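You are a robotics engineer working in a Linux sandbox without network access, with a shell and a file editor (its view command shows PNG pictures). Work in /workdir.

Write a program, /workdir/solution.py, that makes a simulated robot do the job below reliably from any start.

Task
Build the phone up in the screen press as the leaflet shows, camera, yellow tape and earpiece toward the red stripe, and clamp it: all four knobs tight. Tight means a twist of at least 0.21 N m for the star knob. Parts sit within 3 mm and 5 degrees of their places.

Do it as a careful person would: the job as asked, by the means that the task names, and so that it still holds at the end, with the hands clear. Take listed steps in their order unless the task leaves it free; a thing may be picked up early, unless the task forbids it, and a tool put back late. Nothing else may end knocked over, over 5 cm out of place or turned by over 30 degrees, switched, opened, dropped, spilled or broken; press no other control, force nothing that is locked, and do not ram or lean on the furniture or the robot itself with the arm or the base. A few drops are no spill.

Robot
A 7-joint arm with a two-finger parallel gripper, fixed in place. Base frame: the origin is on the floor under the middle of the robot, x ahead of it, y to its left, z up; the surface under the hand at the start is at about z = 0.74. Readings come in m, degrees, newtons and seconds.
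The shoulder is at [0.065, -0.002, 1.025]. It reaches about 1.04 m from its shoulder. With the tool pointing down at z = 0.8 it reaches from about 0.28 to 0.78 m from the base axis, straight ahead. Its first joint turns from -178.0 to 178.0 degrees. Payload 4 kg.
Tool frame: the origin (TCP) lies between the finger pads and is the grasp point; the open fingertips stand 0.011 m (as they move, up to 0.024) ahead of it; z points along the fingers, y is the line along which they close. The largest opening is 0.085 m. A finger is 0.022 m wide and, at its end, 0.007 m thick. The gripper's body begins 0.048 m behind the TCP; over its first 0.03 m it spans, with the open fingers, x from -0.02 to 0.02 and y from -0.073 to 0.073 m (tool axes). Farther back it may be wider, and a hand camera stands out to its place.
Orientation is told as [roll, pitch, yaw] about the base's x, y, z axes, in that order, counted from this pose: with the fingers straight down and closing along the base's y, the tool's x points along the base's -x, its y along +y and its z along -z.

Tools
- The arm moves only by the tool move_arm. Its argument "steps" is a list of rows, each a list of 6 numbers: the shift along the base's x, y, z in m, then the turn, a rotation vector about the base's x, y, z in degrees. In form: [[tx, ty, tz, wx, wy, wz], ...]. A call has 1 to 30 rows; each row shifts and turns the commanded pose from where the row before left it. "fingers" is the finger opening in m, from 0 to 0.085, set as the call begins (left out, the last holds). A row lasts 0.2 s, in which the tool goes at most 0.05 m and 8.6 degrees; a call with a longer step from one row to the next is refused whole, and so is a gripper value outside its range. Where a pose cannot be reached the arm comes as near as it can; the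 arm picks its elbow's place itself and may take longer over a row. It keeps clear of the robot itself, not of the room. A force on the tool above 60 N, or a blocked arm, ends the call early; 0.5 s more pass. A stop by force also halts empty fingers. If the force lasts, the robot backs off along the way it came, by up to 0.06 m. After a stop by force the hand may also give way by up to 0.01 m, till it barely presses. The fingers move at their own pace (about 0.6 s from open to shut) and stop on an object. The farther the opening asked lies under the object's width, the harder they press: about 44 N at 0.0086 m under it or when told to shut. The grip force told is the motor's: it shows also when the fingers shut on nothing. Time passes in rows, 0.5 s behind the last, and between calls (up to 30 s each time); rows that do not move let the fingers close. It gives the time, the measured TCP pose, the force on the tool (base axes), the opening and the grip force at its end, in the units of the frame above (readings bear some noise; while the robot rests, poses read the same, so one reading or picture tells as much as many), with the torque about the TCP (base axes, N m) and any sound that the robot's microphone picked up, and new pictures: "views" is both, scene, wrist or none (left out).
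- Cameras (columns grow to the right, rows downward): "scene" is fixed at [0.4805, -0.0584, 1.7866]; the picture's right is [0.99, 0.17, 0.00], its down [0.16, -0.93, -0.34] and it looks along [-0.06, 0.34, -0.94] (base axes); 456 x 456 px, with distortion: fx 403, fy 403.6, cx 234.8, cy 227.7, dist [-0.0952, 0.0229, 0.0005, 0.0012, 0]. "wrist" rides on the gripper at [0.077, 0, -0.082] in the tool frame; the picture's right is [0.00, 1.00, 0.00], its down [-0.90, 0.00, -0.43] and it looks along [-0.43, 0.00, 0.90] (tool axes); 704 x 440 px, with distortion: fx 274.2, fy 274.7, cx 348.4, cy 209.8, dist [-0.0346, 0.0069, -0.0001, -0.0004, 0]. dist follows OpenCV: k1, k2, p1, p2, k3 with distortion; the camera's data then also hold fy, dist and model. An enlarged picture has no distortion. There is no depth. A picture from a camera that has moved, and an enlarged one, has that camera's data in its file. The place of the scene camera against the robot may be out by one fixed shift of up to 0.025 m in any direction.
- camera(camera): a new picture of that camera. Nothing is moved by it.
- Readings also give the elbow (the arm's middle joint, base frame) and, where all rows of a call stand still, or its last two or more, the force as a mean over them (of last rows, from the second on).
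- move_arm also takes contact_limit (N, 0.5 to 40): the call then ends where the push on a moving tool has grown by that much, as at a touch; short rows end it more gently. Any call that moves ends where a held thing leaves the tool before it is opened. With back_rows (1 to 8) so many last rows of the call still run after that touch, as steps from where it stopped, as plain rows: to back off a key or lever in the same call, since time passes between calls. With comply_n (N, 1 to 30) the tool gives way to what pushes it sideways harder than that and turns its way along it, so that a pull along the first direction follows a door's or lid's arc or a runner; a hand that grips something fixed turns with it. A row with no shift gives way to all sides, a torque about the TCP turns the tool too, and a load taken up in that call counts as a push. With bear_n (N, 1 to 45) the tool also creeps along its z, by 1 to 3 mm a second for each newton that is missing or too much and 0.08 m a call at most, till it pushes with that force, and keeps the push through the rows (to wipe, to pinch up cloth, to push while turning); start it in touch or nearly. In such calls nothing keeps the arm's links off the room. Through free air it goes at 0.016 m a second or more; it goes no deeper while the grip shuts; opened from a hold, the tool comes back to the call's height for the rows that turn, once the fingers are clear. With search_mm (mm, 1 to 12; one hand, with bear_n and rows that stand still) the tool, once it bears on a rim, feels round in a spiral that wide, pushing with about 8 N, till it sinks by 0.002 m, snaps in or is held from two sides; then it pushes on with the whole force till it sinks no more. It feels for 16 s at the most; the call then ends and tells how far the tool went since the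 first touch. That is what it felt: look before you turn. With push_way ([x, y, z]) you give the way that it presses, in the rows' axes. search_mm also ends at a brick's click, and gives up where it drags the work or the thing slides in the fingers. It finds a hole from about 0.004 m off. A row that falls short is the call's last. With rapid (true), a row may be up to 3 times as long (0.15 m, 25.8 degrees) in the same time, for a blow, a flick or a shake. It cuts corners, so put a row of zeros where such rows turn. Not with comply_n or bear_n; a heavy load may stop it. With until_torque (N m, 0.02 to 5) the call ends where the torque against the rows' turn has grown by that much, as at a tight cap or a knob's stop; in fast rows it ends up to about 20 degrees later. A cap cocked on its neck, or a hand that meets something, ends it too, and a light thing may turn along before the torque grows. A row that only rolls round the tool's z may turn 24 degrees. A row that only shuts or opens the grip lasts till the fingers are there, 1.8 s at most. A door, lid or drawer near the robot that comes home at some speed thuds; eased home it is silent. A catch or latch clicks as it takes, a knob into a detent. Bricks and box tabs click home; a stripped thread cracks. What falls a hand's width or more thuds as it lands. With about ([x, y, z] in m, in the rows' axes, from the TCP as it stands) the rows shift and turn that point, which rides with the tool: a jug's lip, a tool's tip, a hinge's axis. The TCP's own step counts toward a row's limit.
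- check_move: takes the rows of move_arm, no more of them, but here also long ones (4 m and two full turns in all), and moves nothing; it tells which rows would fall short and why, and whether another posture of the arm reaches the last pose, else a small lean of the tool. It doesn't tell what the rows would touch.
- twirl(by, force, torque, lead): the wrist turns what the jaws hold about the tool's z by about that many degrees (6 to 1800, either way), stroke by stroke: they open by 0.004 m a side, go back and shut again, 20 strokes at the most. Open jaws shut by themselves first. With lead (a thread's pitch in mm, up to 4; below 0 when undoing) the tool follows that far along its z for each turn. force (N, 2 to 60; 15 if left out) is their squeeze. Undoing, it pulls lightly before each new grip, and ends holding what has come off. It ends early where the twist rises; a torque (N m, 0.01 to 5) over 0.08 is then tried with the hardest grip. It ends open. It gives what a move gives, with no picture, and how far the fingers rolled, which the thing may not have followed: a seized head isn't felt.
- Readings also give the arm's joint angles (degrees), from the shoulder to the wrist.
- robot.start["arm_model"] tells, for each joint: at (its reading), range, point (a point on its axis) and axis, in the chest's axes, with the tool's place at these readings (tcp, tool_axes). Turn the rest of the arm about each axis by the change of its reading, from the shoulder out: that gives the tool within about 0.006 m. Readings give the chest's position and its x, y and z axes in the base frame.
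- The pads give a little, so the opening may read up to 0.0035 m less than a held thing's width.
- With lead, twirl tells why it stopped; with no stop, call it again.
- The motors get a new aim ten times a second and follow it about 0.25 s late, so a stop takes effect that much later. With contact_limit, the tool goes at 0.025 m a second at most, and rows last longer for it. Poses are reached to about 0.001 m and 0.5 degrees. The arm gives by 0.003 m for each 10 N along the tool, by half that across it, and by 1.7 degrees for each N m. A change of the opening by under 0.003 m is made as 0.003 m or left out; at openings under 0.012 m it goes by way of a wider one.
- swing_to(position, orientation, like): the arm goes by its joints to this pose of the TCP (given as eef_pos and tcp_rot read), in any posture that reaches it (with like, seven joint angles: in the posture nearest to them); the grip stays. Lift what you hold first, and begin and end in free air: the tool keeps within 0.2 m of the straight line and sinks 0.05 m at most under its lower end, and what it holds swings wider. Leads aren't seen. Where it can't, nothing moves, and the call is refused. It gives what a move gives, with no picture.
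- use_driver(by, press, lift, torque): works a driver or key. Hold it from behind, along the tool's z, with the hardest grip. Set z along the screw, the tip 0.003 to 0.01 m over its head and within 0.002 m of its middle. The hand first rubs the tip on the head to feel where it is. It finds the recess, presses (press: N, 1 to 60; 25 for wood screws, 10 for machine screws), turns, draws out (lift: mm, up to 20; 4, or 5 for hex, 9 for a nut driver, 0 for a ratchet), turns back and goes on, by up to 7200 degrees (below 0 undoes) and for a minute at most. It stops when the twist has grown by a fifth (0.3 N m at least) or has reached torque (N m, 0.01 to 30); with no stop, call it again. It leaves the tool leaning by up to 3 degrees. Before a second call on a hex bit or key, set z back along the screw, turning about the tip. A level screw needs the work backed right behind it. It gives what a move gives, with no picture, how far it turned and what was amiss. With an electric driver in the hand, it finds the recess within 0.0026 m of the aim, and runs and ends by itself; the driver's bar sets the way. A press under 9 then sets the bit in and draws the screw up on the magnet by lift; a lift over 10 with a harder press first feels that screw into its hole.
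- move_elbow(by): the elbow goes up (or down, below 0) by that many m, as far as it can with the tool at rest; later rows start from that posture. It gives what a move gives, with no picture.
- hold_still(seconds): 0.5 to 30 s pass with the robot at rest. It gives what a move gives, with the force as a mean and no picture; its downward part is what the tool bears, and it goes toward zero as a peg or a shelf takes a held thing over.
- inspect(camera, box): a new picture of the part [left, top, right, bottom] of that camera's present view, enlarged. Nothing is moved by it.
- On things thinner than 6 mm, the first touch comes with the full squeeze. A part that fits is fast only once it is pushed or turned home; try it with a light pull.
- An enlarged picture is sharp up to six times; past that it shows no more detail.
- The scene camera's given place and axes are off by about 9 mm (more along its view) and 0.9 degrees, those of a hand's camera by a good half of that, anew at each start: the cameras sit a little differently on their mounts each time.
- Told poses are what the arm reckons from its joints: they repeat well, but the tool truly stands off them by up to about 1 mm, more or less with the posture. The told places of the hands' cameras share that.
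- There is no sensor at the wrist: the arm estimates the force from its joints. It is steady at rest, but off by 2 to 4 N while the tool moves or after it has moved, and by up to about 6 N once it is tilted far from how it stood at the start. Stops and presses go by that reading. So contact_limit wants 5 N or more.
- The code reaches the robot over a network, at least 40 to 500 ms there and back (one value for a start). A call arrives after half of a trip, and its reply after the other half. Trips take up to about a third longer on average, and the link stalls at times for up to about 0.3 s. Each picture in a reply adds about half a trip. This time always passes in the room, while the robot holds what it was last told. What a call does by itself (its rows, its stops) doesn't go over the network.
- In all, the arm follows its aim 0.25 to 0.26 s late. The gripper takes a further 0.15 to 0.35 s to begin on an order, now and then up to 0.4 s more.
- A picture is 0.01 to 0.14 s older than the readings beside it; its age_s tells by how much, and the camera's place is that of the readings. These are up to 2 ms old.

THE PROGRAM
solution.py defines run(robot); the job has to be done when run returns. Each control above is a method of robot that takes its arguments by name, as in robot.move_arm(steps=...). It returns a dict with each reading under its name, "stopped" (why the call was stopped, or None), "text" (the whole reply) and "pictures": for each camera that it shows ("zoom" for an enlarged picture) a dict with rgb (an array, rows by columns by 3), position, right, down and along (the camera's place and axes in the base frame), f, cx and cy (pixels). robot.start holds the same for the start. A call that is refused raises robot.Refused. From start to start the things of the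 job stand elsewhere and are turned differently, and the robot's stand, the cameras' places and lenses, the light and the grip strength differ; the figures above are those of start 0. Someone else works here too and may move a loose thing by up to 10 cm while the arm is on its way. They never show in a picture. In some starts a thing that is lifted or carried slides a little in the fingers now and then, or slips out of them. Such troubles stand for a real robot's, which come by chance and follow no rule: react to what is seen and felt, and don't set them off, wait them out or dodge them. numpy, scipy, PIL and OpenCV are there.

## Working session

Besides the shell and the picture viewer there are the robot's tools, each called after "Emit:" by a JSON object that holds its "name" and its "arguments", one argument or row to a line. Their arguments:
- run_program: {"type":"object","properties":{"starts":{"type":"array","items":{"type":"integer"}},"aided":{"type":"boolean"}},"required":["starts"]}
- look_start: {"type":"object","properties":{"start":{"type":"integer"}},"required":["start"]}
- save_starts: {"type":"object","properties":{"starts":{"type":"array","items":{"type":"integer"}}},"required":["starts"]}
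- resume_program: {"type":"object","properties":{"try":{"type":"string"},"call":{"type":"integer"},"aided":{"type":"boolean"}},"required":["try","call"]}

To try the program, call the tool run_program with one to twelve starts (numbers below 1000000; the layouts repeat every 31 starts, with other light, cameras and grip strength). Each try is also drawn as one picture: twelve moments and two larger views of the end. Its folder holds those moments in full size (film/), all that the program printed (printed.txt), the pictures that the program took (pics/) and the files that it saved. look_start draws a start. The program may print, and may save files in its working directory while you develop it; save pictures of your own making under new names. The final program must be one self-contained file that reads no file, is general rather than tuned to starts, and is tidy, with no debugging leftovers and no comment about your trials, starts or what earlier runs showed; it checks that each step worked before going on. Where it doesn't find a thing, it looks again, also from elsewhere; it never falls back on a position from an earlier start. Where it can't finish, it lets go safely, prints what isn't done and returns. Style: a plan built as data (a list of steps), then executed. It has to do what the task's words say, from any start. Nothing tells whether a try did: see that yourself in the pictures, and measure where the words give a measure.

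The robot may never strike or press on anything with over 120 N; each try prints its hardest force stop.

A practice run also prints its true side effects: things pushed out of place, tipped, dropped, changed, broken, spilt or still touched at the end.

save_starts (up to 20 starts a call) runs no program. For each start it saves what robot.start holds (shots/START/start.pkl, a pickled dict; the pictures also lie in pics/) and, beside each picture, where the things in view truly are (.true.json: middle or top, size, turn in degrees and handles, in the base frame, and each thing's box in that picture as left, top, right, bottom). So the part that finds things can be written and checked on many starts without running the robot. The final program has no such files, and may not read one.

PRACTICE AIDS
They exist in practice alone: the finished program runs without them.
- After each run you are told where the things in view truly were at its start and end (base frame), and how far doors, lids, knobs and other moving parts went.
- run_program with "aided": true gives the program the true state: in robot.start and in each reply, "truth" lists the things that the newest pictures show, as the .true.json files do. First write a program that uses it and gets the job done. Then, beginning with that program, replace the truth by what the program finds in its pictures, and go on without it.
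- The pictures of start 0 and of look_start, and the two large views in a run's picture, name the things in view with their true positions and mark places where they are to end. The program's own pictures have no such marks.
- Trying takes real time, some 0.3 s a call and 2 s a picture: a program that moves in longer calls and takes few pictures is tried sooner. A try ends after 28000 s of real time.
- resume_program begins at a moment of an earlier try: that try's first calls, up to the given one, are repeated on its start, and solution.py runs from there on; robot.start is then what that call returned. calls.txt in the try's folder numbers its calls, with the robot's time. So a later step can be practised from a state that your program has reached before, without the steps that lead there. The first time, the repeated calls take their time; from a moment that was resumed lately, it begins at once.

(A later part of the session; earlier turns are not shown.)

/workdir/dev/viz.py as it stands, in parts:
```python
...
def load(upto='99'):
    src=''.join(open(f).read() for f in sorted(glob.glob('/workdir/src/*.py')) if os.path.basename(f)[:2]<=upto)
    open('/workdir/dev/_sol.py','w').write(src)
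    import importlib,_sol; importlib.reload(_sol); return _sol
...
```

View /workdir/runs/051_start163/film.png

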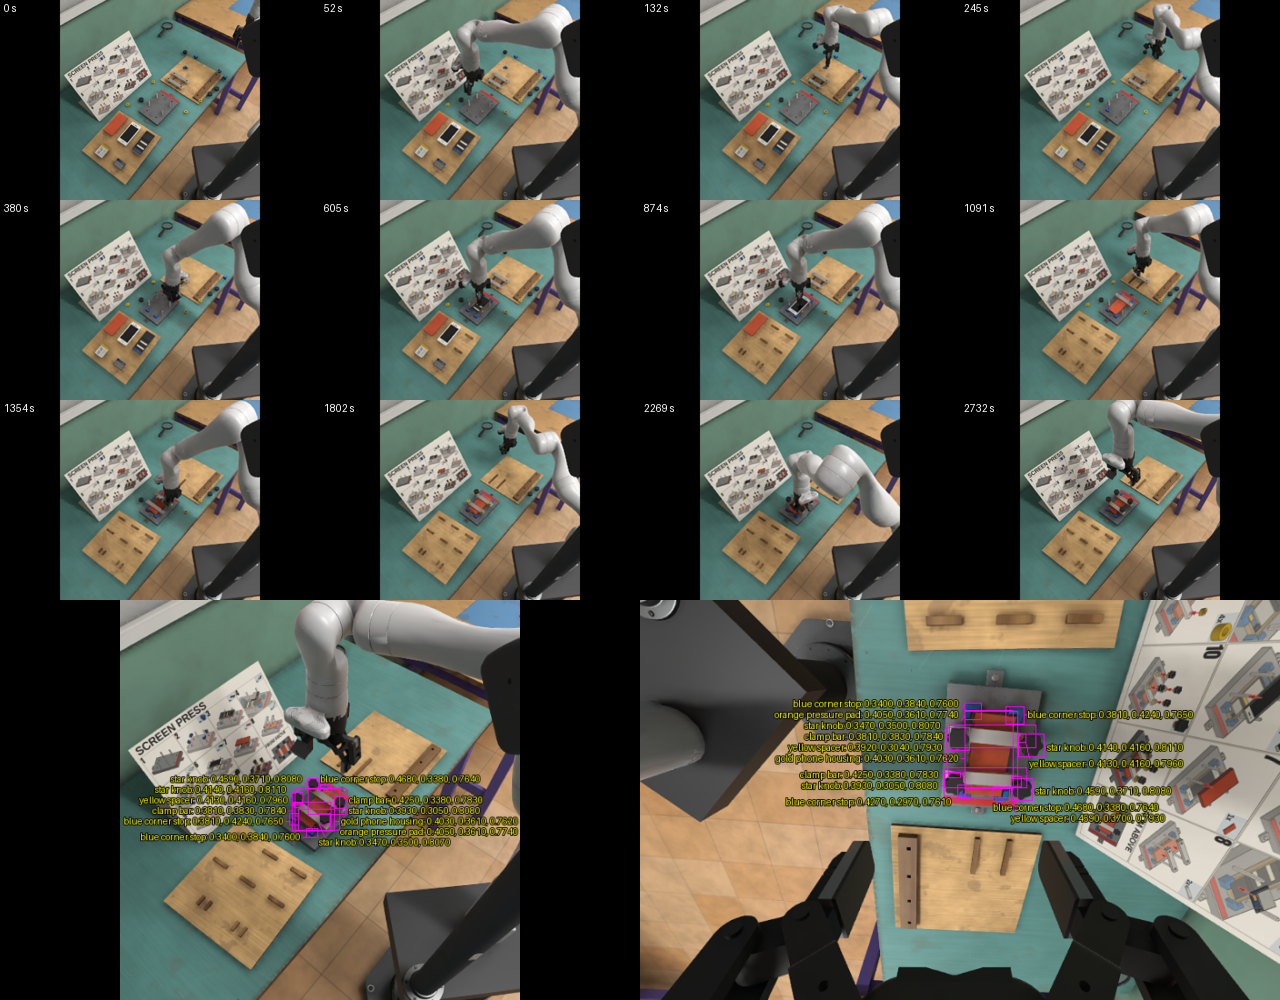

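```bash
cd /workdir; cat dev/t4.py dev/rec.py | head -120; cat runs/051_start163/printed.txt | cut -c1-200 | tail -90
```

```text
_run=run
_W=Worker.__init__
def _init(self,robot):
    _W(self,robot); W[0]=self
Worker.__init__=_init
def run(robot):
    t0=_time.time()
    try:
        _run(Spy(robot))
    except Exception:
        import traceback; print('CRASH',traceback.format_exc())
    finally:
        w=W[0]
        print('t',w.arm.reading['t'],'real',_time.time()-t0,'cpu',_time.process_time())
        save(bench=dump_bench(w.bench),mount=w.arm.mount,offset=w.arm.offset,camera=w.arm.camera)
        print('\n'*3000)
import pickle,time as _time,os as _os
LOG=[]
TAG=['']
NAMES={id(v):k for k,v in list(globals().items()) if isinstance(v,Shape)}
np.set_printoptions(suppress=True,precision=2,linewidth=170)
def show(T): return '%s yaw %.1f tilt %.1f'%(np.round(T[:3,3]*1000,1),heading(T[:3,0]),angle(T[:3,2],Z))
def sd(A,B):
    d=difference(inv(B)@A,np.eye(4)); return '%s %s'%(np.round(d[:3]*1000,2),np.round(np.degrees(d[3:]),1))
def dump_bench(b):
    th=lambda t:(NAMES[id(t.shape)],t.T,t.measured)
    return dict(level=b.level,outline=b.outline,fixtures={NAMES[id(k)]:v for k,v in b.fixtures.items()},loose=[th(t) for t in b.loose],built=[th(t) for t in b.built],spots=b.spots)
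def save(**extra):
    pickle.dump(LOG,open('log.pkl','wb')); pickle.dump(dict(extra,reads=READS,start=W[0].arm.robot.start),open('extra.pkl','wb'))
W=[None]
_view=Arm.view
def _logged(self,picture):
    v=_view(self,picture); w=W[0]; ok,enc=cv2.imencode('.png',picture['rgb'])
    LOG.append(dict(pic=dict(picture,rgb=None),png=enc,T=self.T,opening=self.opening,mount=self.mount,tag=TAG[0],t=self.reading['t'],call=CALLS[0],
                    bench=w and dict(dump_bench(w.bench),spots=None),held=w and w.held and (NAMES[id(w.held.shape)],w.held.T)))
    v.n=len(LOG)-1; return v
Arm.view=_logged
CALLS=[0]
READS=[]
class Spy:
    def __init__(s,r): s.r=r; s.start=r.start; s.Refused=r.Refused; s.truth=None
    def __getattr__(s,n):
        def call(**k):
            try: o=getattr(s.r,n)(**k)
            except s.Refused as e: print('   REFUSED',n,e); raise
            finally: CALLS[0]+=1
            READS.append((CALLS[0],n,k,{a:b for a,b in o.items() if a!='pictures'}))
            if o.get('truth'): s.truth=o['truth']
            if n=='twirl' or o.get('stopped') or k.get('bear_n') or 'sound' in o:
                print('   #%d'%CALLS[0],n,{a:b for a,b in k.items() if a not in ('steps','position','orientation','like')},'->',o.get('stopped'),np.array(o['eef_pos'])*1e3,'F',o['wrist_force'],'M',o['wrist_torque'],'op %.1f'%(o['opening']*1e3),o.get('sound',''),{a:b for a,b in o.items() if a in ('fingers rolled','strokes')} or '')
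            return o
        return call
def _wrap(cls,name,after=None):
    f=getattr(cls,name)
    def g(self,*a,**k):
        old=TAG[0]; TAG[0]=name; pre=(W[0].held.T.copy() if W[0].held else None)
        try: r=f(self,*a,**k)
        finally: TAG[0]=old
        if after: print(' %s #%d p%d'%(name,CALLS[0],len(LOG)-1),after(self,a,r,pre))
        return r
    setattr(cls,name,g)
LAST=[None]
_fit=fit
def fit(*a,**k):
    LAST[0]=_fit(*a,**k); return LAST[0]
def _nm(t): return NAMES[id(t.shape)]
_wrap(Worker,'sweep'); _wrap(Worker,'calibrate',lambda s,a,r,p:show(s.bench.press))
_wrap(Worker,'examine_small',lambda s,a,r,p:'%s %s %s'%(_nm(a[0]),r,show(a[0].T)))
_wrap(Worker,'examine_flat',lambda s,a,r,p:'%s %s %s %.2f'%(_nm(a[0]),r,show(a[0].T),LAST[0].score))
_wrap(Chooser,'choose',lambda s,a,m,p:'none' if not m else 'w%.0f+%.0f %.0f>%.0f %s'%(m.width*1e3,m.play*1e3,angle((s.thing.T@m.grip)[:3,2],-Z),angle((m.goal@m.grip)[:3,2],-Z),'seat' if m.final else 'down '+show(m.goal)))
_wrap(Worker,'pick',lambda s,a,r,p:'op %.1f grip %.0f'%(s.arm.opening*1e3,s.arm.reading['gripper_force']))
def _rg(s,a,r,p):
    d=np.r_[(apply(s.held.T,s.held.shape.middle)-apply(p,s.held.shape.middle))*1e3,np.degrees(difference(s.held.T,p)[3:])]
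    return '%s%.2f %s'%('SLID ' if abs(d[2])>0.8 or abs(d[4])>2 else '',r.score,d)
_wrap(Worker,'regard',_rg)
_wrap(Worker,'sight',lambda s,a,r,p:'%.2f %s'%(LAST[0].score,sd(r,a[0].T)))
_wrap(Worker,'measure',lambda s,a,r,p:'%.2f high %.1f %s'%(r.score,(apply(r.T,a[0].shape.points)[:,2]-apply(a[2],a[0].shape.points)[:,2]).max()*1e3,sd(r.T,a[2])))
_wrap(Worker,'inspect',lambda s,a,r,p:'%s'%r)
_wrap(Worker,'coax',lambda s,a,r,p:''); _wrap(Worker,'dislodge',lambda s,a,r,p:''); _wrap(Worker,'put_back',lambda s,a,r,p:''); _wrap(Worker,'look_after',lambda s,a,r,p:'')
_wrap(Arm,'settle',lambda s,a,r,p:'%.2f'%(s.misses(a[0])*1e3))
_let=Worker.let_go
def _let_go(self,*a,**k):
    print(' let_go #%d'%CALLS[0],show(inv(self.bench.press)@self.arm.T@self.held.T),'F',self.arm.force); return _let(self,*a,**k)
Worker.let_go=_let_go
_wrap(Worker,'lower',lambda s,a,r,p:'short %.1f lag %s F %s'%(r*1e3,(s.arm.T[:3,3]-s.arm.aim[:3,3])*1e3,s.arm.force))
```

```bash
cd /workdir; cat dev/rd.py; cat dev/r5.py; cat src/58_plan.py; ls runs/051_start163 | head
```

```text
import pickle,sys,glob,numpy as np
np.set_printoptions(suppress=True,precision=1,linewidth=200)
E=pickle.load(open(sorted(glob.glob('/workdir/runs/%s*'%sys.argv[1]))[0]+'/extra.pkl','rb'))
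for c,n,k,o in E['reads']:
    if int(sys.argv[2])<=c<=int(sys.argv[3]) and n not in('camera','inspect'):
        st=np.array(k.get('steps',[[0]*6])).sum(0)*[1e3,1e3,1e3,1,1,1]
        print(c,n[:8],st if n=='move_arm' else k.get('position',''),{a:b for a,b in k.items() if a in('fingers','contact_limit','bear_n')} or '',np.array(o['eef_pos'])*1e3,o['tcp_rot'],'F',o['wrist_force'],'op %.1f'%(o['opening']*1e3),np.array(o['joint angles']).round().astype(int),(o.get('stopped') or '')[:50])
import sys; sys.path.insert(0,'dev')
from viz import *
S=load('89'); np.set_printoptions(suppress=True,precision=2,linewidth=170); ims=[]
for a in sys.argv[1:]:
    r,k=a.split(':'); k=int(k); L,E=run_of(sorted(glob.glob('runs/%s*'%r))[0]); l=L[k]; v=views_of(S,[l])[0]; b=bench_of(S,l['bench'])
    items=[(getattr(S,l['held'][0]),l['T']@l['held'][1])] if l['held'] else []
    im=overlay(S,v,items,b.bodies()); cv2.putText(im,'%s %s #%d'%(a,l['tag'],l['call']),(5,18),0,.6,(255,255,0),2); ims.append(im)
mont(ims,'dev/m.png',3)
# ---------------------------------------------------------------- the job

ANY_YAW, LEAD = tuple(range(0, 360, 30)), 1.25


@dataclass(eq=False)
class Surveying:
    """The press, the other fixtures and the parts are found."""
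    name: str
    tries: int


@dataclass(eq=False)
class Fitting:
    """A step of the leaflet: parts of one shape, and their seats on the press.

    `entry`: how high (mm) over its seat a part first meets anything.
    `margin`: how far (mm) beside its seat it still finds its way in.
    `thread`: how much (mm) of that way it is screwed.
    `push`: the force (N) that takes it down.
    `yaws`: the turns about z that leave it the same.
    `lean`: how far the hand may lean while it sets the part in.
    `guide`: the thing whose edges show where the seat is.
    """
    name: str
    shape: Shape
    seats: list
    entry: float
    margin: float = 1.4
    thread: float = 0.0
    push: float = 6.0
    yaws: tuple = (0,)
    lean: float = 16.0
    guide: Shape = PRESS

    def nearest(self, goal, T):
        """A seat, turned as near to pose T as leaves the part the same."""
        way = (inv(goal) @ T)[:3, 0]
        yaws = [heading(way)] if self.yaws is ANY_YAW else self.yaws
        return goal @ flat(0, 0, 0, max(yaws, key=lambda yaw: turn(Z, yaw)[:, 0] @ way))

    def holds(self, goal, T):
        """Whether a part at pose T sits in a seat."""
        off = (apply(T, self.shape.points) - apply(self.nearest(goal, T), self.shape.points)) / MM
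        return np.hypot(*off.T[:2]).max() < 3 and off[:, 2].max() < 2.2 + 0.6 * self.thread


@dataclass(eq=False)
class Clamping:
    """The knobs are turned crosswise, by `turn` degrees a round, till all hold against the round's torque (N m).

    The later rounds ask for less, since the pads of a weak hand slip on a knob that is well tight.
    """
    name: str
    knobs: Fitting
    turn: float
    torques: tuple


def seat(x, y, z, yaw=0):
    return flat(x * MM, y * MM, z * MM, yaw)


KNOBS = Fitting('star knobs', KNOB, [seat(x, y, 40.1) for x, y in STUDS], 7.4, thread=6.4, push=4, yaws=ANY_YAW, lean=1)
PLAN = [
    Surveying('survey', tries=3),
    Fitting('corner stops', STOP, [seat(x, y, 0, 90 * k) for k, (x, y) in enumerate(HOLES)], 9.5, push=10, lean=23),
    Fitting('housing', HOUSING, [seat(0, 0, 0)], 13.5),
    Fitting('logic board', BOARD, [seat(39.6, 0, 2.2)], 5.8, margin=0.8, guide=HOUSING),
    Fitting('battery', BATTERY, [seat(-12.95, 0, 2.2)], 5.8, margin=0.8, guide=HOUSING),
    Fitting('screen', SCREEN, [seat(0, 0, 8)], 5.5),
    Fitting('pressure pad', PAD, [seat(0, 0, 11.3)], 2.2, yaws=(0, 180)),
    Fitting('clamp bars', BAR, [seat(x, 0, 20.1) for x in (-32, 32)], 27.4, yaws=(0, 180)),
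    Fitting('spacers', SPACER, [seat(x, y, 30.1) for x, y in STUDS], 17.4, yaws=ANY_YAW, lean=23),
    KNOBS,
    Clamping('clamp', KNOBS, turn=140, torques=(0.4,) * 2 + (0.31,) * 3 + (0.26,) * 7)]


calls.txt
extra.pkl
film
film.png
log.pkl
pics
printed.txt
solution.py
```

```bash
cd /workdir; grep -v '^$' runs/051_start163/printed.txt | grep -E 'measure|inspect|twirl|let_go|choose|lower|SLID' | cut -c1-230 | tail -150
```

```text
 choose #52 p17 w21+12 0>0 seat
 lower #80 p23 short 0.9 lag [0.33 0.12 2.86] F [-2.3  2.   4.6]
 let_go #82 [-65.5  33.    0.8] yaw -89.8 tilt 0.1 F [-2.3  2.   4.5]
 measure #95 p28 0.89 high 0.4 [-0.4   0.17  0.25] [ 0.5  0.6 -0.3]
 inspect #95 p28 True
 choose #103 p31 w21+12 0>0 seat
 lower #134 p37 short 0.5 lag [0.1  0.1  3.55] F [-1.7  1.3  7.2]
 let_go #135 [-65.7 -32.2   0.5] yaw -0.1 tilt 0.1 F [-1.7  1.3  7.2]
 measure #148 p42 0.79 high 0.3 [-0.13  0.16  0.19] [-0.1  0.7 -0.1]
 inspect #148 p42 True
 choose #155 p45 w21+12 0>0 seat
 lower #181 p51 short 9.1 lag [0.1 0.2 3.7] F [-1.7  1.   7. ]
   #182 move_arm {'bear_n': 10, 'search_mm': 3} -> stopped in row 3: it sank and bears again, or is held from two sides; the commanded pose is now the measured one [430.7 293.  785.8] F [-1.4, 1.2, 0.5] M [-0.08, -0.05, 0.15] op 2
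 lower #185 p51 short 0.7 lag [0.  0.  3.7] F [-3.   0.   8.1]
 let_go #186 [ 64.6 -32.    0.9] yaw 90.2 tilt 0.5 F [-3.   0.   8.1]
 measure #199 p56 0.84 high 0.3 [-0.01  0.41  0.18] [ 0.4  0.1 -0. ]
 inspect #199 p56 True
 choose #206 p59 w21+12 0>0 seat
 lower #234 p65 short 0.3 lag [0.39 0.41 2.37] F [-2.   2.5  2.1]
 let_go #236 [65.2 33.1  0.4] yaw -179.9 tilt 0.2 F [-2.1  2.3  2. ]
 measure #249 p70 0.91 high 0.4 [-0.01 -0.37  0.33] [-0.   1.   0.3]
 inspect #249 p70 True
 choose #256 p73 w58+12 0>0 seat
 lower #285 p80 short 1.0 lag [0.25 0.13 0.46] F [-0.7  3.2  0.3]
 let_go #287 [0.  0.4 5.2] yaw 0.3 tilt 0.1 F [-0.6  3.2  0.4]
 measure #300 p85 0.96 high 0.8 [ 0.35 -0.04  0.56] [-0.2 -0.1  0. ]
 inspect #300 p85 True
 choose #307 p88 w37+12 0>0 seat
 lower #335 p95 short 0.0 lag [-0.1   0.17  0.01] F [-1.4  0.2  0.8]
 let_go #336 [40.   0.  15.3] yaw 0.4 tilt 0.1 F [-1.4  0.2  0.8]
 measure #348 p100 0.94 high 0.5 [0.27 0.23 0.35] [ 0.1 -0.3  0.3]
 inspect #348 p100 True
 choose #355 p103 w56+12 0>0 seat
 lower #379 p110 short 0.1 lag [-0.15 -0.08  0.  ] F [-4.   1.7 -1.5]
 let_go #380 [-12.6  -0.4  13.9] yaw 0.1 tilt 0.1 F [-4.   1.7 -1.5]
 measure #393 p115 0.82 high 0.1 [-0.16  0.35 -0.08] [-0.3  0.   0.2]
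 inspect #393 p115 True
 choose #400 p118 w58+12 0>0 seat
 lower #426 p125 short 0.5 lag [ 0.15 -0.33  0.47] F [-1.3  2.4  0.6]
 let_go #428 [ 0.1 -0.1 15.1] yaw -0.3 tilt 0.1 F [-1.4  2.6  0.5]
 measure #441 p130 0.93 high 0.6 [0.2  0.12 0.46] [-0.2 -0.   0. ]
 inspect #441 p130 True
 choose #448 p133 w58+12 0>0 seat
 regard #465 p136 SLID 0.91 [ 0.09 -0.26 -1.12  0.08  0.68 -0.1 ]
 lower #473 p140 short 1.2 lag [ 0.03 -0.39  0.43] F [-0.9  4.   0.5]
 let_go #474 [-0.3  0.2 17. ] yaw -0.2 tilt 0.1 F [-0.9  4.   0.5]
 measure #486 p145 0.76 high -0.3 [ 0.16 -0.45 -0.5 ] [ 0.  -0.2 -0.3]
 inspect #486 p145 True
 choose #493 p148 w20+12 0>0 seat
 lower #526 p154 short 1.9 lag [ 0.14 -0.02  1.01] F [-1.8  2.4  1.2]
 let_go #528 [32.3  0.  24.1] yaw -0.2 tilt 0.1 F [-1.8  2.5  1.3]
 measure #540 p159 0.97 high 0.0 [ 0.37  0.53 -0.11] [ 0.  -0.7 -0.2]
 inspect #540 p159 True
 choose #547 p162 w20+12 0>0 seat
 lower #580 p168 short 1.1 lag [0.32 0.35 1.11] F [0.3 3.7 0.6]
 let_go #582 [-31.8   0.5  23.2] yaw 0.1 tilt 0.3 F [0.2 3.7 0.7]
 measure #594 p173 0.96 high -0.0 [-0.28  0.99 -0.31] [-0.2  0.6 -0. ]
 inspect #594 p173 True
 choose #601 p176 w19+12 0>0 seat
 lower #631 p182 short 0.1 lag [0.23 0.51 1.63] F [-1.8  2.5  1.9]
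 let_go #633 [32.1 47.6 30.1] yaw 90.1 tilt 0.2 F [-1.7  2.7  2.1]
 measure #645 p187 0.95 high 0.3 [ 0.41 -0.11  0.27] [-0.2 -0.1  0.1]
 inspect #645 p187 True
 choose #652 p190 w19+12 0>0 seat
 lower #682 p196 short 0.0 lag [0.13 0.1  1.76] F [-0.4  3.9  1.5]
 let_go #684 [ 31.9 -46.8  29.8] yaw 89.9 tilt 0.3 F [-0.6  3.8  1.6]
 measure #696 p201 0.99 high 0.6 [0.7  0.01 0.54] [0.2 0.2 0.2]
 inspect #696 p201 True
 choose #703 p204 w19+12 0>0 seat
 lower #733 p210 short -0.2 lag [0.1  0.3  1.46] F [-1.   2.5  0.6]
 let_go #735 [-32.1  47.5  29.9] yaw 90.0 tilt 0.2 F [-1.1  2.3  0.5]
 measure #747 p215 0.93 high 0.3 [0.73 0.07 0.22] [-0.1 -0.2 -0.1]
 inspect #747 p215 True
 choose #754 p218 w19+12 0>0 seat
 lower #786 p224 short 0.1 lag [0.33 0.56 1.59] F [-1.7  2.4  0.7]
 let_go #788 [-31.4 -46.6  30.1] yaw 30.0 tilt 0.3 F [-1.6  2.6  0.8]
 measure #800 p229 0.97 high 0.6 [0.73 0.68 0.47] [ 0.3  0.4 -0.1]
 inspect #800 p229 True
 choose #808 p232 w28+12 0>0 seat
 regard #819 p234 SLID 0.69 [ 0.62 -0.02 -0.86 -0.   -3.53  0.79]
 lower #831 p238 short 0.4 lag [0.55 0.36 0.86] F [-1.2  2.5  0.9]
   #834 twirl {'by': 921.6, 'force': 15, 'torque': 0.08, 'lead': 1.25} -> None [458.4 370.3 832.7] F [-0.6, 2.2, -0.9] M [0.04, 0.23, 0.01] op 42.8  {'fingers rolled': 740.0, 'strokes': 5}
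   #835 twirl {'by': 181.60000000000002, 'force': 15, 'torque': 0.08, 'lead': 1.25} -> None [458.6 369.6 832. ] F [-0.9, 2.5, 1.8] M [0.04, 0.38, 0.15] op 41.5  {'fingers rolled': 182.0, 'strokes': 3}
 let_go #835 [32.2 48.5 43.7] yaw 71.4 tilt 1.4 F [-0.9  2.5  1.8]
 measure #847 p243 0.72 high 3.7 [0.32 0.27 3.32] [ 0.6 -1.5 26.6]
 inspect #847 p243 True
 choose #855 p246 w28+12 10>6 down [620.6  99.5 748.7] yaw 118.0 tilt 4.4
 regard #874 p249 SLID 0.77 [ 0.74  0.09 -0.97 -0.06 -3.35  0.08]
 let_go #876 [338.3 -29.   -8.5] yaw 162.9 tilt 4.4 F [-1.3  2.6  3.6]
 choose #888 p252 w28+12 0>0 seat
 lower #911 p258 short -0.4 lag [-0.32 -0.01  0.06] F [-0.3  1.4 -2.7]
   #914 twirl {'by': 921.6, 'force': 15, 'torque': 0.08, 'lead': 1.25} -> None [392.6 304.6 833.4] F [-1.5, 2.5, 0.3] M [0.0, 0.17, 0.05] op 42.4  {'fingers rolled': 922.0, 'strokes': 6}
 let_go #914 [ 31.6 -46.   43.9] yaw -81.9 tilt 0.4 F [-1.5  2.5  0.3]
 measure #926 p263 0.74 high 4.0 [ 0.02 -0.32  3.64] [-1.5  0.2 38. ]
 inspect #926 p263 True
 choose #933 p266 w28+12 0>0 seat
 lower #957 p272 short -0.3 lag [-0.51  0.08  0.04] F [-0.4  2.9 -0.3]
   #960 twirl {'by': 921.6, 'force': 15, 'torque': 0.08, 'lead': 1.25} -> None [413.6 415.9 835.7] F [-1.5, 3.9, 0.1] M [-0.39, 0.03, -0.02] op 42.4  {'fingers rolled': 910.0, 'strokes': 6}
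 let_go #960 [-32.8  47.3  44.4] yaw 49.0 tilt 0.8 F [-1.5  3.9  0.1]
 measure #972 p277 0.69 high 3.8 [-0.15 -0.02  3.6 ] [-0.1  1.  49.7]
 inspect #972 p277 True
 choose #979 p280 w28+12 0>0 seat
 lower #1003 p286 short -0.3 lag [-0.2  -0.17  0.17] F [-0.6  0.8  1.3]
   #1006 twirl {'by': 921.6, 'force': 15, 'torque': 0.08, 'lead': 1.25} -> None [346.4 349.6 833.1] F [-0.5, 2.2, 1.2] M [-0.13, 0.14, -0.24] op 42.0  {'fingers rolled': 922.0, 'strokes': 6}
 let_go #1006 [-32.6 -46.9  44.5] yaw -172.9 tilt 0.5 F [-0.5  2.2  1.2]
 measure #1019 p291 0.75 high 4.0 [0.1  0.09 3.8 ] [ 0.3 -0.9 37.6]
 inspect #1019 p291 True
   #1024 twirl {'by': 1003.464606095533, 'force': 15, 'torque': 0.4, 'lead': 1.25} -> None [346.9 349.2 827.5] F [-1.3, 2.4, 1.5] M [-0.02, 0.08, -0.11] op 42.0  {'fingers rolled': 1004.0, 'strokes': 6}
   #1031 twirl {'by': 866.133217932524, 'force': 15, 'torque': 0.4, 'lead': 1.25} -> None [458.4 371.1 828.4] F [-1.1, 1.2, 1.3] M [0.05, 0.09, 0.01] op 42.0  {'fingers rolled': 866.0, 'strokes': 6}
   #1037 twirl {'by': 957.458088346331, 'force': 15, 'torque': 0.4, 'lead': 1.25} -> the twist at the wrist rose to the torque asked for [391.9 304.2 828.7] F [0.4, 1.7, 1.0] M [-0.04, 0.09, -0.04] op 42.0  {'fingers rolled': 857.
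   #1043 twirl {'by': 946.8764233680024, 'force': 15, 'torque': 0.4, 'lead': 1.25} -> the twist at the wrist rose to the torque asked for [413.7 415.8 830.8] F [-0.1, 1.6, 0.8] M [-0.09, 0.36, 0.1] op 42.4  {'fingers rolled': 2.0,
   #1049 twirl {'by': 140.0, 'force': 15, 'torque': 0.4, 'lead': 1.25} -> the twist at the wrist rose to the torque asked for [346.9 349.3 827.5] F [0.0, 0.8, 0.9] M [0.11, 0.22, -0.1] op 42.0  {'fingers rolled': 1.0, 'strokes': 2
   #1055 twirl {'by': 140.0, 'force': 15, 'torque': 0.4, 'lead': 1.25} -> the twist at the wrist rose to the torque asked for [459.  370.4 827.5] F [0.4, 2.6, -1.0] M [-0.21, 0.35, 0.1] op 41.5  {'fingers rolled': 1.0, 'strokes': 
   #1061 twirl {'by': 140.0, 'force': 15, 'torque': 0.4, 'lead': 1.25} -> the twist at the wrist rose to the torque asked for [392.9 303.4 828.2] F [-0.1, 3.0, 0.9] M [-0.42, 0.32, 0.12] op 42.0  {'fingers rolled': 8.0, 'strokes':
   #1067 twirl {'by': 944.8764233679893, 'force': 15, 'torque': 0.4, 'lead': 1.25} -> the twist at the wrist rose to the torque asked for [413.7 415.7 831.1] F [1.1, 5.2, 0.4] M [-0.57, 0.33, -0.07] op 42.4  {'fingers rolled': 17.
 measure #1077 p295 0.67 high -0.1 [-0.27  0.3  -0.3 ] [ 0.8 -0.3 32. ]
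 inspect #1077 p295 True
 measure #1083 p299 0.70 high 0.6 [-0.19  0.45  0.18] [ 1.6 -0.1  4.8]
 inspect #1083 p299 True
 measure #1089 p303 0.69 high 0.5 [-0.41  0.47  0.44] [ 0.3  0.3 17.3]
 inspect #1089 p303 True
 measure #1095 p307 0.70 high 3.7 [-0.6   0.33  3.17] [ 1.8  0.9 32. ]
 measure #1099 p309 0.66 high 3.7 [-0.63  0.23  3.19] [ 1.5  1.4 31.7]
 inspect #1099 p309 False
```

```bash
cd /workdir; grep -v '^$' runs/051_start163/printed.txt | grep -E 'twirl' | tail -8 | cut -c170-330; python3 dev/r5.py 051_start163:288 051_start163:290 051_start163:292 051_start163:294 051_start163:306 051_start163:307 051_start163:308 051_start163:309 051_start163:291; ls runs/051_start163/film
```

```text
rs rolled': 1004.0, 'strokes': 6}
rolled': 866.0, 'strokes': 6}
 1.0] M [-0.04, 0.09, -0.04] op 42.0  {'fingers rolled': 857.0, 'strokes': 7}
6, 0.8] M [-0.09, 0.36, 0.1] op 42.4  {'fingers rolled': 2.0, 'strokes': 2}
11, 0.22, -0.1] op 42.0  {'fingers rolled': 1.0, 'strokes': 2}
0.21, 0.35, 0.1] op 41.5  {'fingers rolled': 1.0, 'strokes': 2}
0.42, 0.32, 0.12] op 42.0  {'fingers rolled': 8.0, 'strokes': 2}
, 0.4] M [-0.57, 0.33, -0.07] op 42.4  {'fingers rolled': 17.0, 'strokes': 2}
00_0s.png
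01_52s.png
02_132s.png
03_245s.png
04_380s.png
05_605s.png
06_874s.png
07_1091s.png
08_1354s.png
09_1802s.png
10_2269s.png
11_2732s.png
```

View /workdir/dev/m.png

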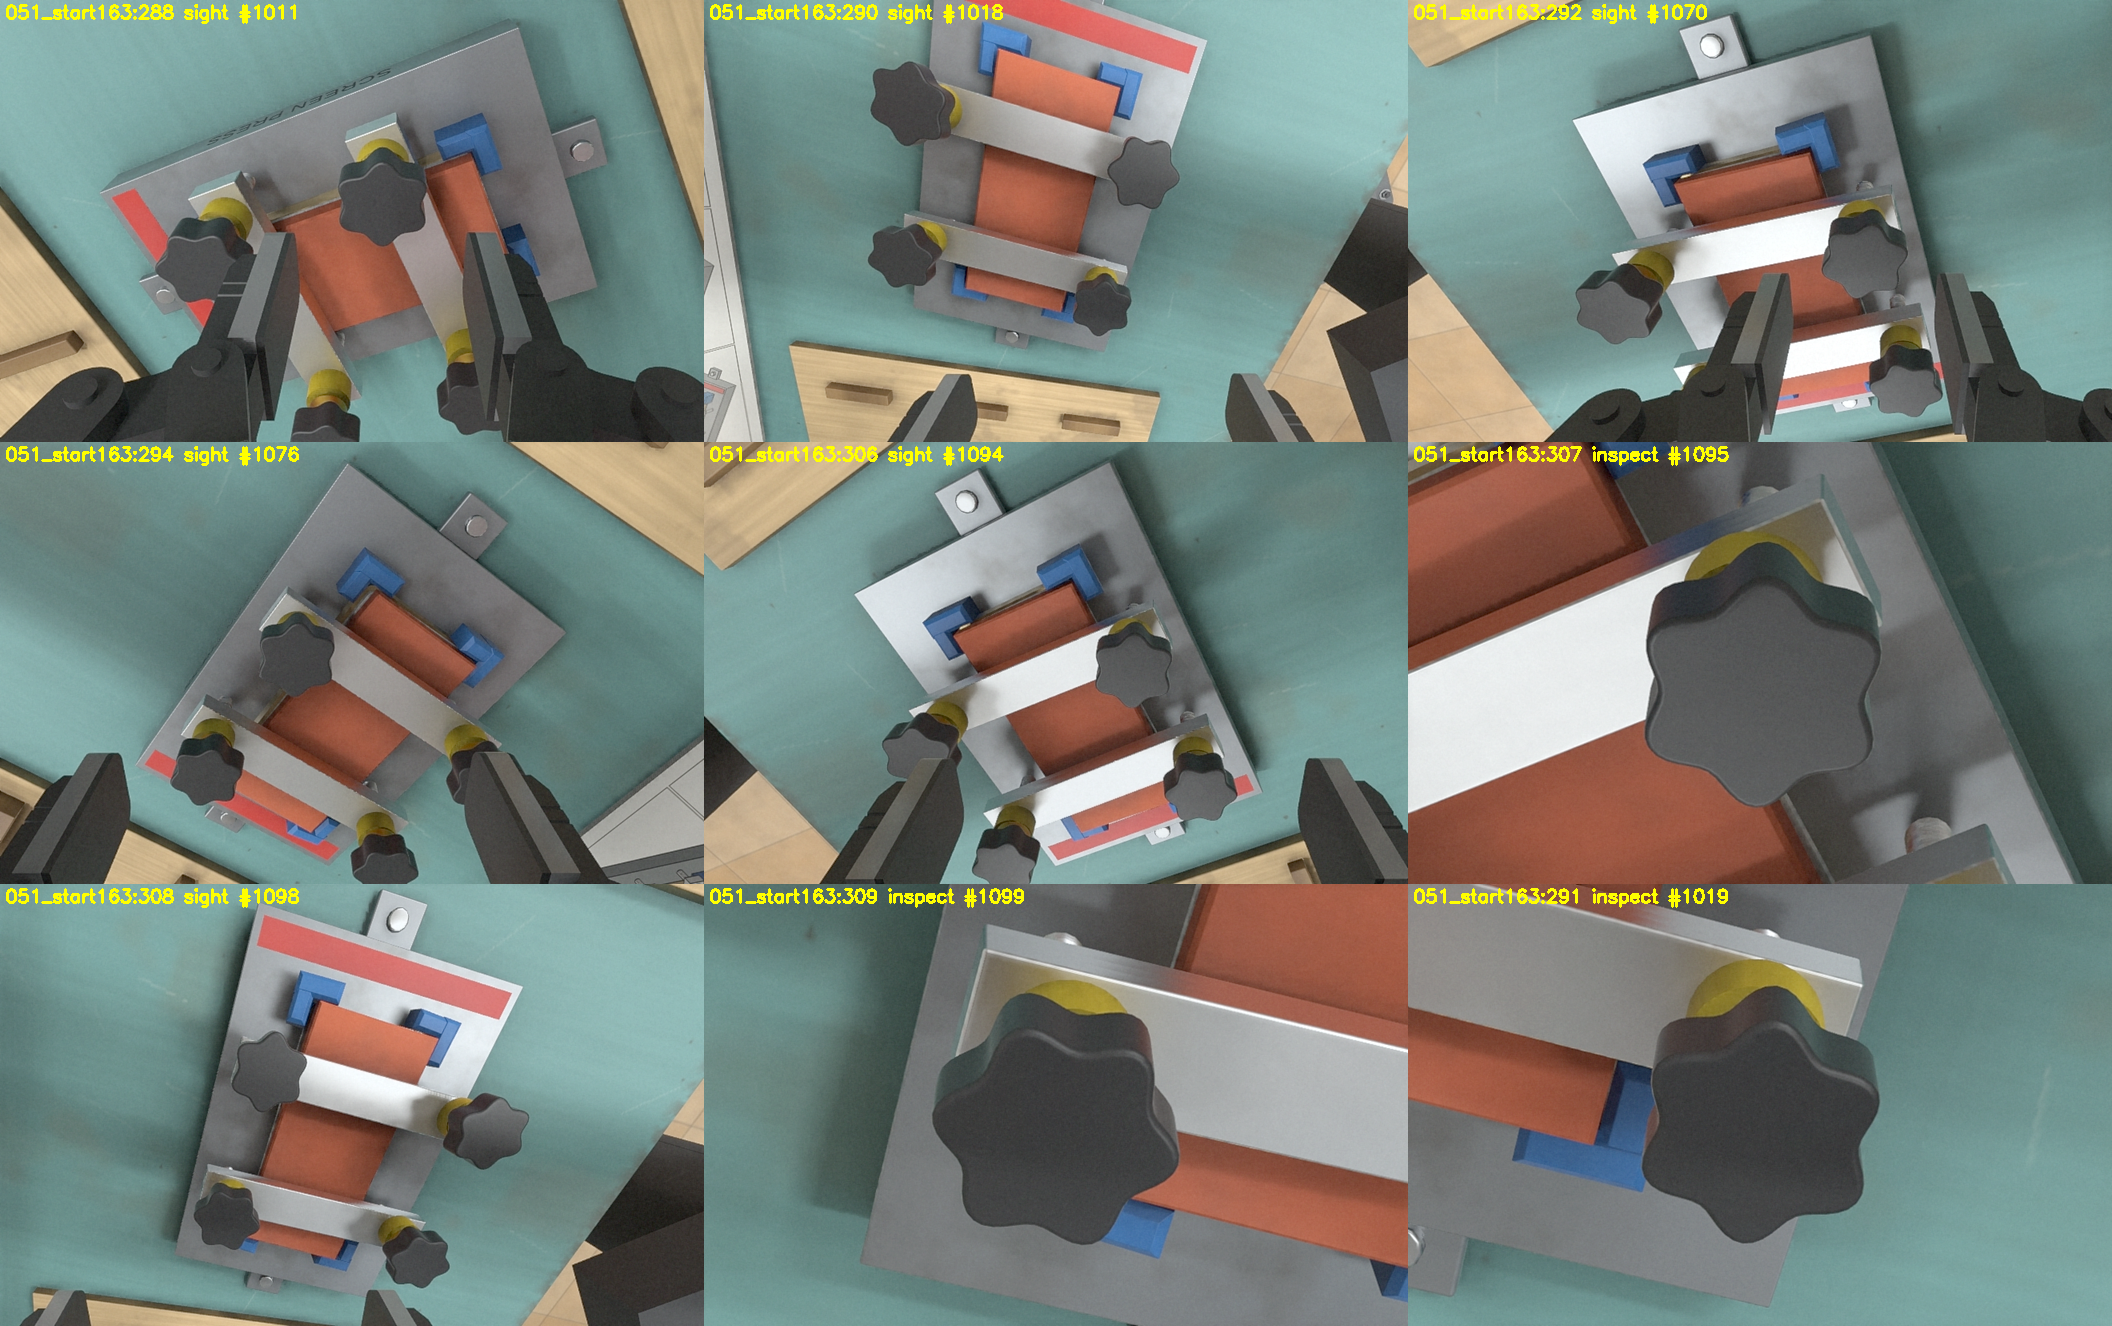

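```bash
cd /workdir; cat > dev/k7.py <<'E'
import pickle,glob,re,sys,numpy as np
np.set_printoptions(suppress=True,precision=2,linewidth=200)
for d in sorted(glob.glob('runs/0[345]*')):
    try: E=pickle.load(open(d+'/extra.pkl','rb'))
    except Exception: continue
    tw=[(c,k,o) for c,n,k,o in E['reads'] if n=='twirl']
    if not any(k['torque']>0.2 for c,k,o in tw): continue
    P=E['bench']['fixtures']['PRESS']; K={}
    for c,k,o in tw:
        p=(np.array(o['eef_pos'])-P[:3,3])@P[:3,:3]; key=(int(p[0]>0),int(p[1]>0))
        K.setdefault(key,[]).append((k['torque'],k['by'],abs(o.get('fingers rolled',0)),'twist' in str(o.get('stopped'))))
    s=''
    for key in ((0,0),(0,1),(1,0),(1,1)):
        L=K.get(key,[]); pre=sum(r for t,b,r,st in L if t<0.2); cl=[x for x in L if x[0]>0.2]
        if not cl: continue
        tot=0
        for t,b,r,st in cl:
            tot+=r
            if st: break
        s+=' | %4.0f+%4.0f=%4.0f ask %4.0f n%d'%(pre,tot,pre+tot,cl[0][1],len(cl))
    print(d[5:].ljust(13),s)
E
python3 dev/k7.py
```

```text
031_start2     |  940+ 951=1891 ask  950 n3 |  930+ 741=1671 ask  865 n3 |  920+ 876=1796 ask  988 n3 |  910+ 912=1822 ask  911 n3
031_start5     |  930+ 950=1880 ask  949 n12 |  910+ 894=1804 ask  951 n12 |  930+ 829=1759 ask  921 n12 |  920+1097=2017 ask  928 n12
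031_start6     |  750+1057=1807 ask 1079 n3 |  910+ 885=1795 ask  922 n3 |  930+ 868=1798 ask  866 n3 |  740+1077=1817 ask 1015 n3
031_start8     |  930+1000=1930 ask  984 n4 |  730+ 987=1717 ask 1048 n4 |  930+ 875=1805 ask  937 n4 |  920+ 893=1813 ask  892 n4
031_start9     |  910+ 960=1870 ask  959 n3 |  890+ 851=1741 ask  905 n3 |  920+ 917=1837 ask  917 n3 |  720+1077=1797 ask 1398 n3
034_start0     |  922+ 925=1847 ask  924 n2 |  910+ 872=1782 ask  906 n2 |  922+ 913=1835 ask  912 n2 |  922+ 877=1799 ask  866 n2
034_start3     |  922+ 874=1796 ask  873 n3 |  920+ 883=1803 ask  940 n3 |  920+ 907=1827 ask  850 n3 |  922+ 935=1857 ask  935 n3
034_start7     |  922+ 991=1913 ask  990 n2 |  920+ 830=1750 ask  945 n3 |  922+ 848=1770 ask  990 n3 |  922+ 962=1884 ask  961 n2
038_start10    |  920+ 981=1901 ask  841 n3 |  910+ 984=1894 ask  843 n3 |  922+ 905=1827 ask  844 n3 |  922+ 917=1839 ask  810 n3
040_start11    |  922+ 904=1826 ask  877 n3 |  910+ 919=1829 ask  852 n3 |  922+ 834=1756 ask  889 n3 |  920+ 934=1854 ask  933 n3
040_start12    |  920+1014=1934 ask 1013 n3 |  910+ 734=1644 ask  941 n3 |  922+ 871=1793 ask  971 n4 |  920+ 926=1846 ask  924 n3
040_start18    |  922+ 980=1902 ask 1013 n2 |  920+ 620=1540 ask 1015 n2 |  922+ 672=1594 ask 1004 n2 |  920+ 970=1890 ask 1075 n2
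040_start19    |  910+ 936=1846 ask  935 n3 |  900+ 969=1869 ask  828 n3 |  920+ 945=1865 ask  894 n3 |  900+ 947=1847 ask  893 n3
040_start33    |  922+1110=2032 ask  968 n3 |  922+ 795=1717 ask  903 n4 |  920+ 879=1799 ask  918 n3 |  910+1032=1942 ask  890 n3
041_start1     |  920+ 952=1872 ask  950 n3 |  900+ 848=1748 ask  880 n3 |  922+ 874=1796 ask  911 n3 |  910+ 912=1822 ask  911 n3
041_start13    |  922+ 966=1888 ask  954 n2 |  922+ 824=1746 ask  971 n3 |  922+ 819=1741 ask  919 n3 |  910+ 935=1845 ask  934 n2
041_start14    |  922+1011=1933 ask 1031 n2 |  900+ 704=1604 ask  944 n3 |  922+ 808=1730 ask 1053 n3 |  922+ 927=1849 ask  926 n2
041_start15    |  922+ 903=1825 ask  902 n3 |  910+ 910=1820 ask  949 n3 |  922+ 893=1815 ask  893 n3 |  910+ 977=1887 ask  976 n3
041_start17    |  920+ 905=1825 ask  878 n3 |  910+ 902=1812 ask  815 n3 |  922+ 888=1810 ask  841 n3 |  920+ 891=1811 ask  784 n3
041_start4     |  922+ 898=1820 ask  897 n2 |  920+ 848=1768 ask  911 n2 |  922+ 784=1706 ask  920 n2 |  920+ 953=1873 ask  952 n2
042_start39    |  920+ 941=1861 ask  940 n2 |  910+ 834=1744 ask  901 n2 |  922+ 896=1818 ask  895 n2 |  920+ 887=1807 ask  860 n2
042_start40    |  910+ 930=1840 ask  929 n3 |  890+ 893=1783 ask  899 n3 |  922+ 893=1815 ask  806 n3 |  900+ 920=1820 ask  814 n3
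042_start41    |  922+ 981=1903 ask 1022 n2 |  910+ 844=1754 ask  883 n3 |  922+ 903=1825 ask  935 n2 |  920+ 891=1811 ask  890 n2
046_start103   |  922+ 966=1888 ask  965 n3 |  910+ 978=1888 ask  977 n3 |  922+ 827=1749 ask  939 n3 |  920+ 926=1846 ask  925 n3
046_start38    |  922+1077=1999 ask  937 n3 |  920+ 887=1807 ask  923 n3 |  920+ 498=1418 ask  873 n3 |  922+ 952=1874 ask  951 n3
046_start43    |  920+ 888=1808 ask  877 n3 |  910+ 890=1800 ask  849 n3 |  922+ 888=1810 ask  851 n3 |  922+ 891=1813 ask  805 n3
046_start70    |  922+1042=1964 ask 1013 n3 |  910+ 768=1678 ask  914 n3 |  922+ 876=1798 ask  938 n3 |  922+ 895=1817 ask  893 n3
046_start99    |  922+ 999=1921 ask  999 n3 |  910+ 657=1567 ask  998 n3 |  922+ 877=1799 ask  989 n3 |  922+ 882=1804 ask  881 n3
051_start131   |  922+1449=2371 ask 1023 n6 |  920+ 656=1576 ask  939 n6 |  910+ 908=1818 ask  941 n6 |  922+1111=2033 ask 1009 n6
051_start134   |  922+ 899=1821 ask  852 n3 |  910+ 899=1809 ask  852 n3 |  922+ 903=1825 ask  817 n3 |  920+ 912=1832 ask  875 n3
051_start163   |  922+1005=1927 ask 1003 n2 |  910+   2= 912 ask  947 n2 |  922+ 857=1779 ask  957 n2 |  922+ 867=1789 ask  866 n2
051_start202   |  922+ 904=1826 ask  903 n2 |  920+ 830=1750 ask  890 n2 |  922+ 844=1766 ask  937 n3 |  920+ 915=1835 ask  914 n2
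051_start236   |  922+1011=1933 ask 1012 n3 |  922+ 688=1610 ask  840 n3 |  920+ 871=1791 ask  996 n4 |  900+ 936=1836 ask  935 n3
051_start32    |  920+ 897=1817 ask  756 n3 |  900+ 906=1806 ask  819 n3 |  922+ 875=1797 ask  905 n3 |  910+ 988=1898 ask  847 n3
```

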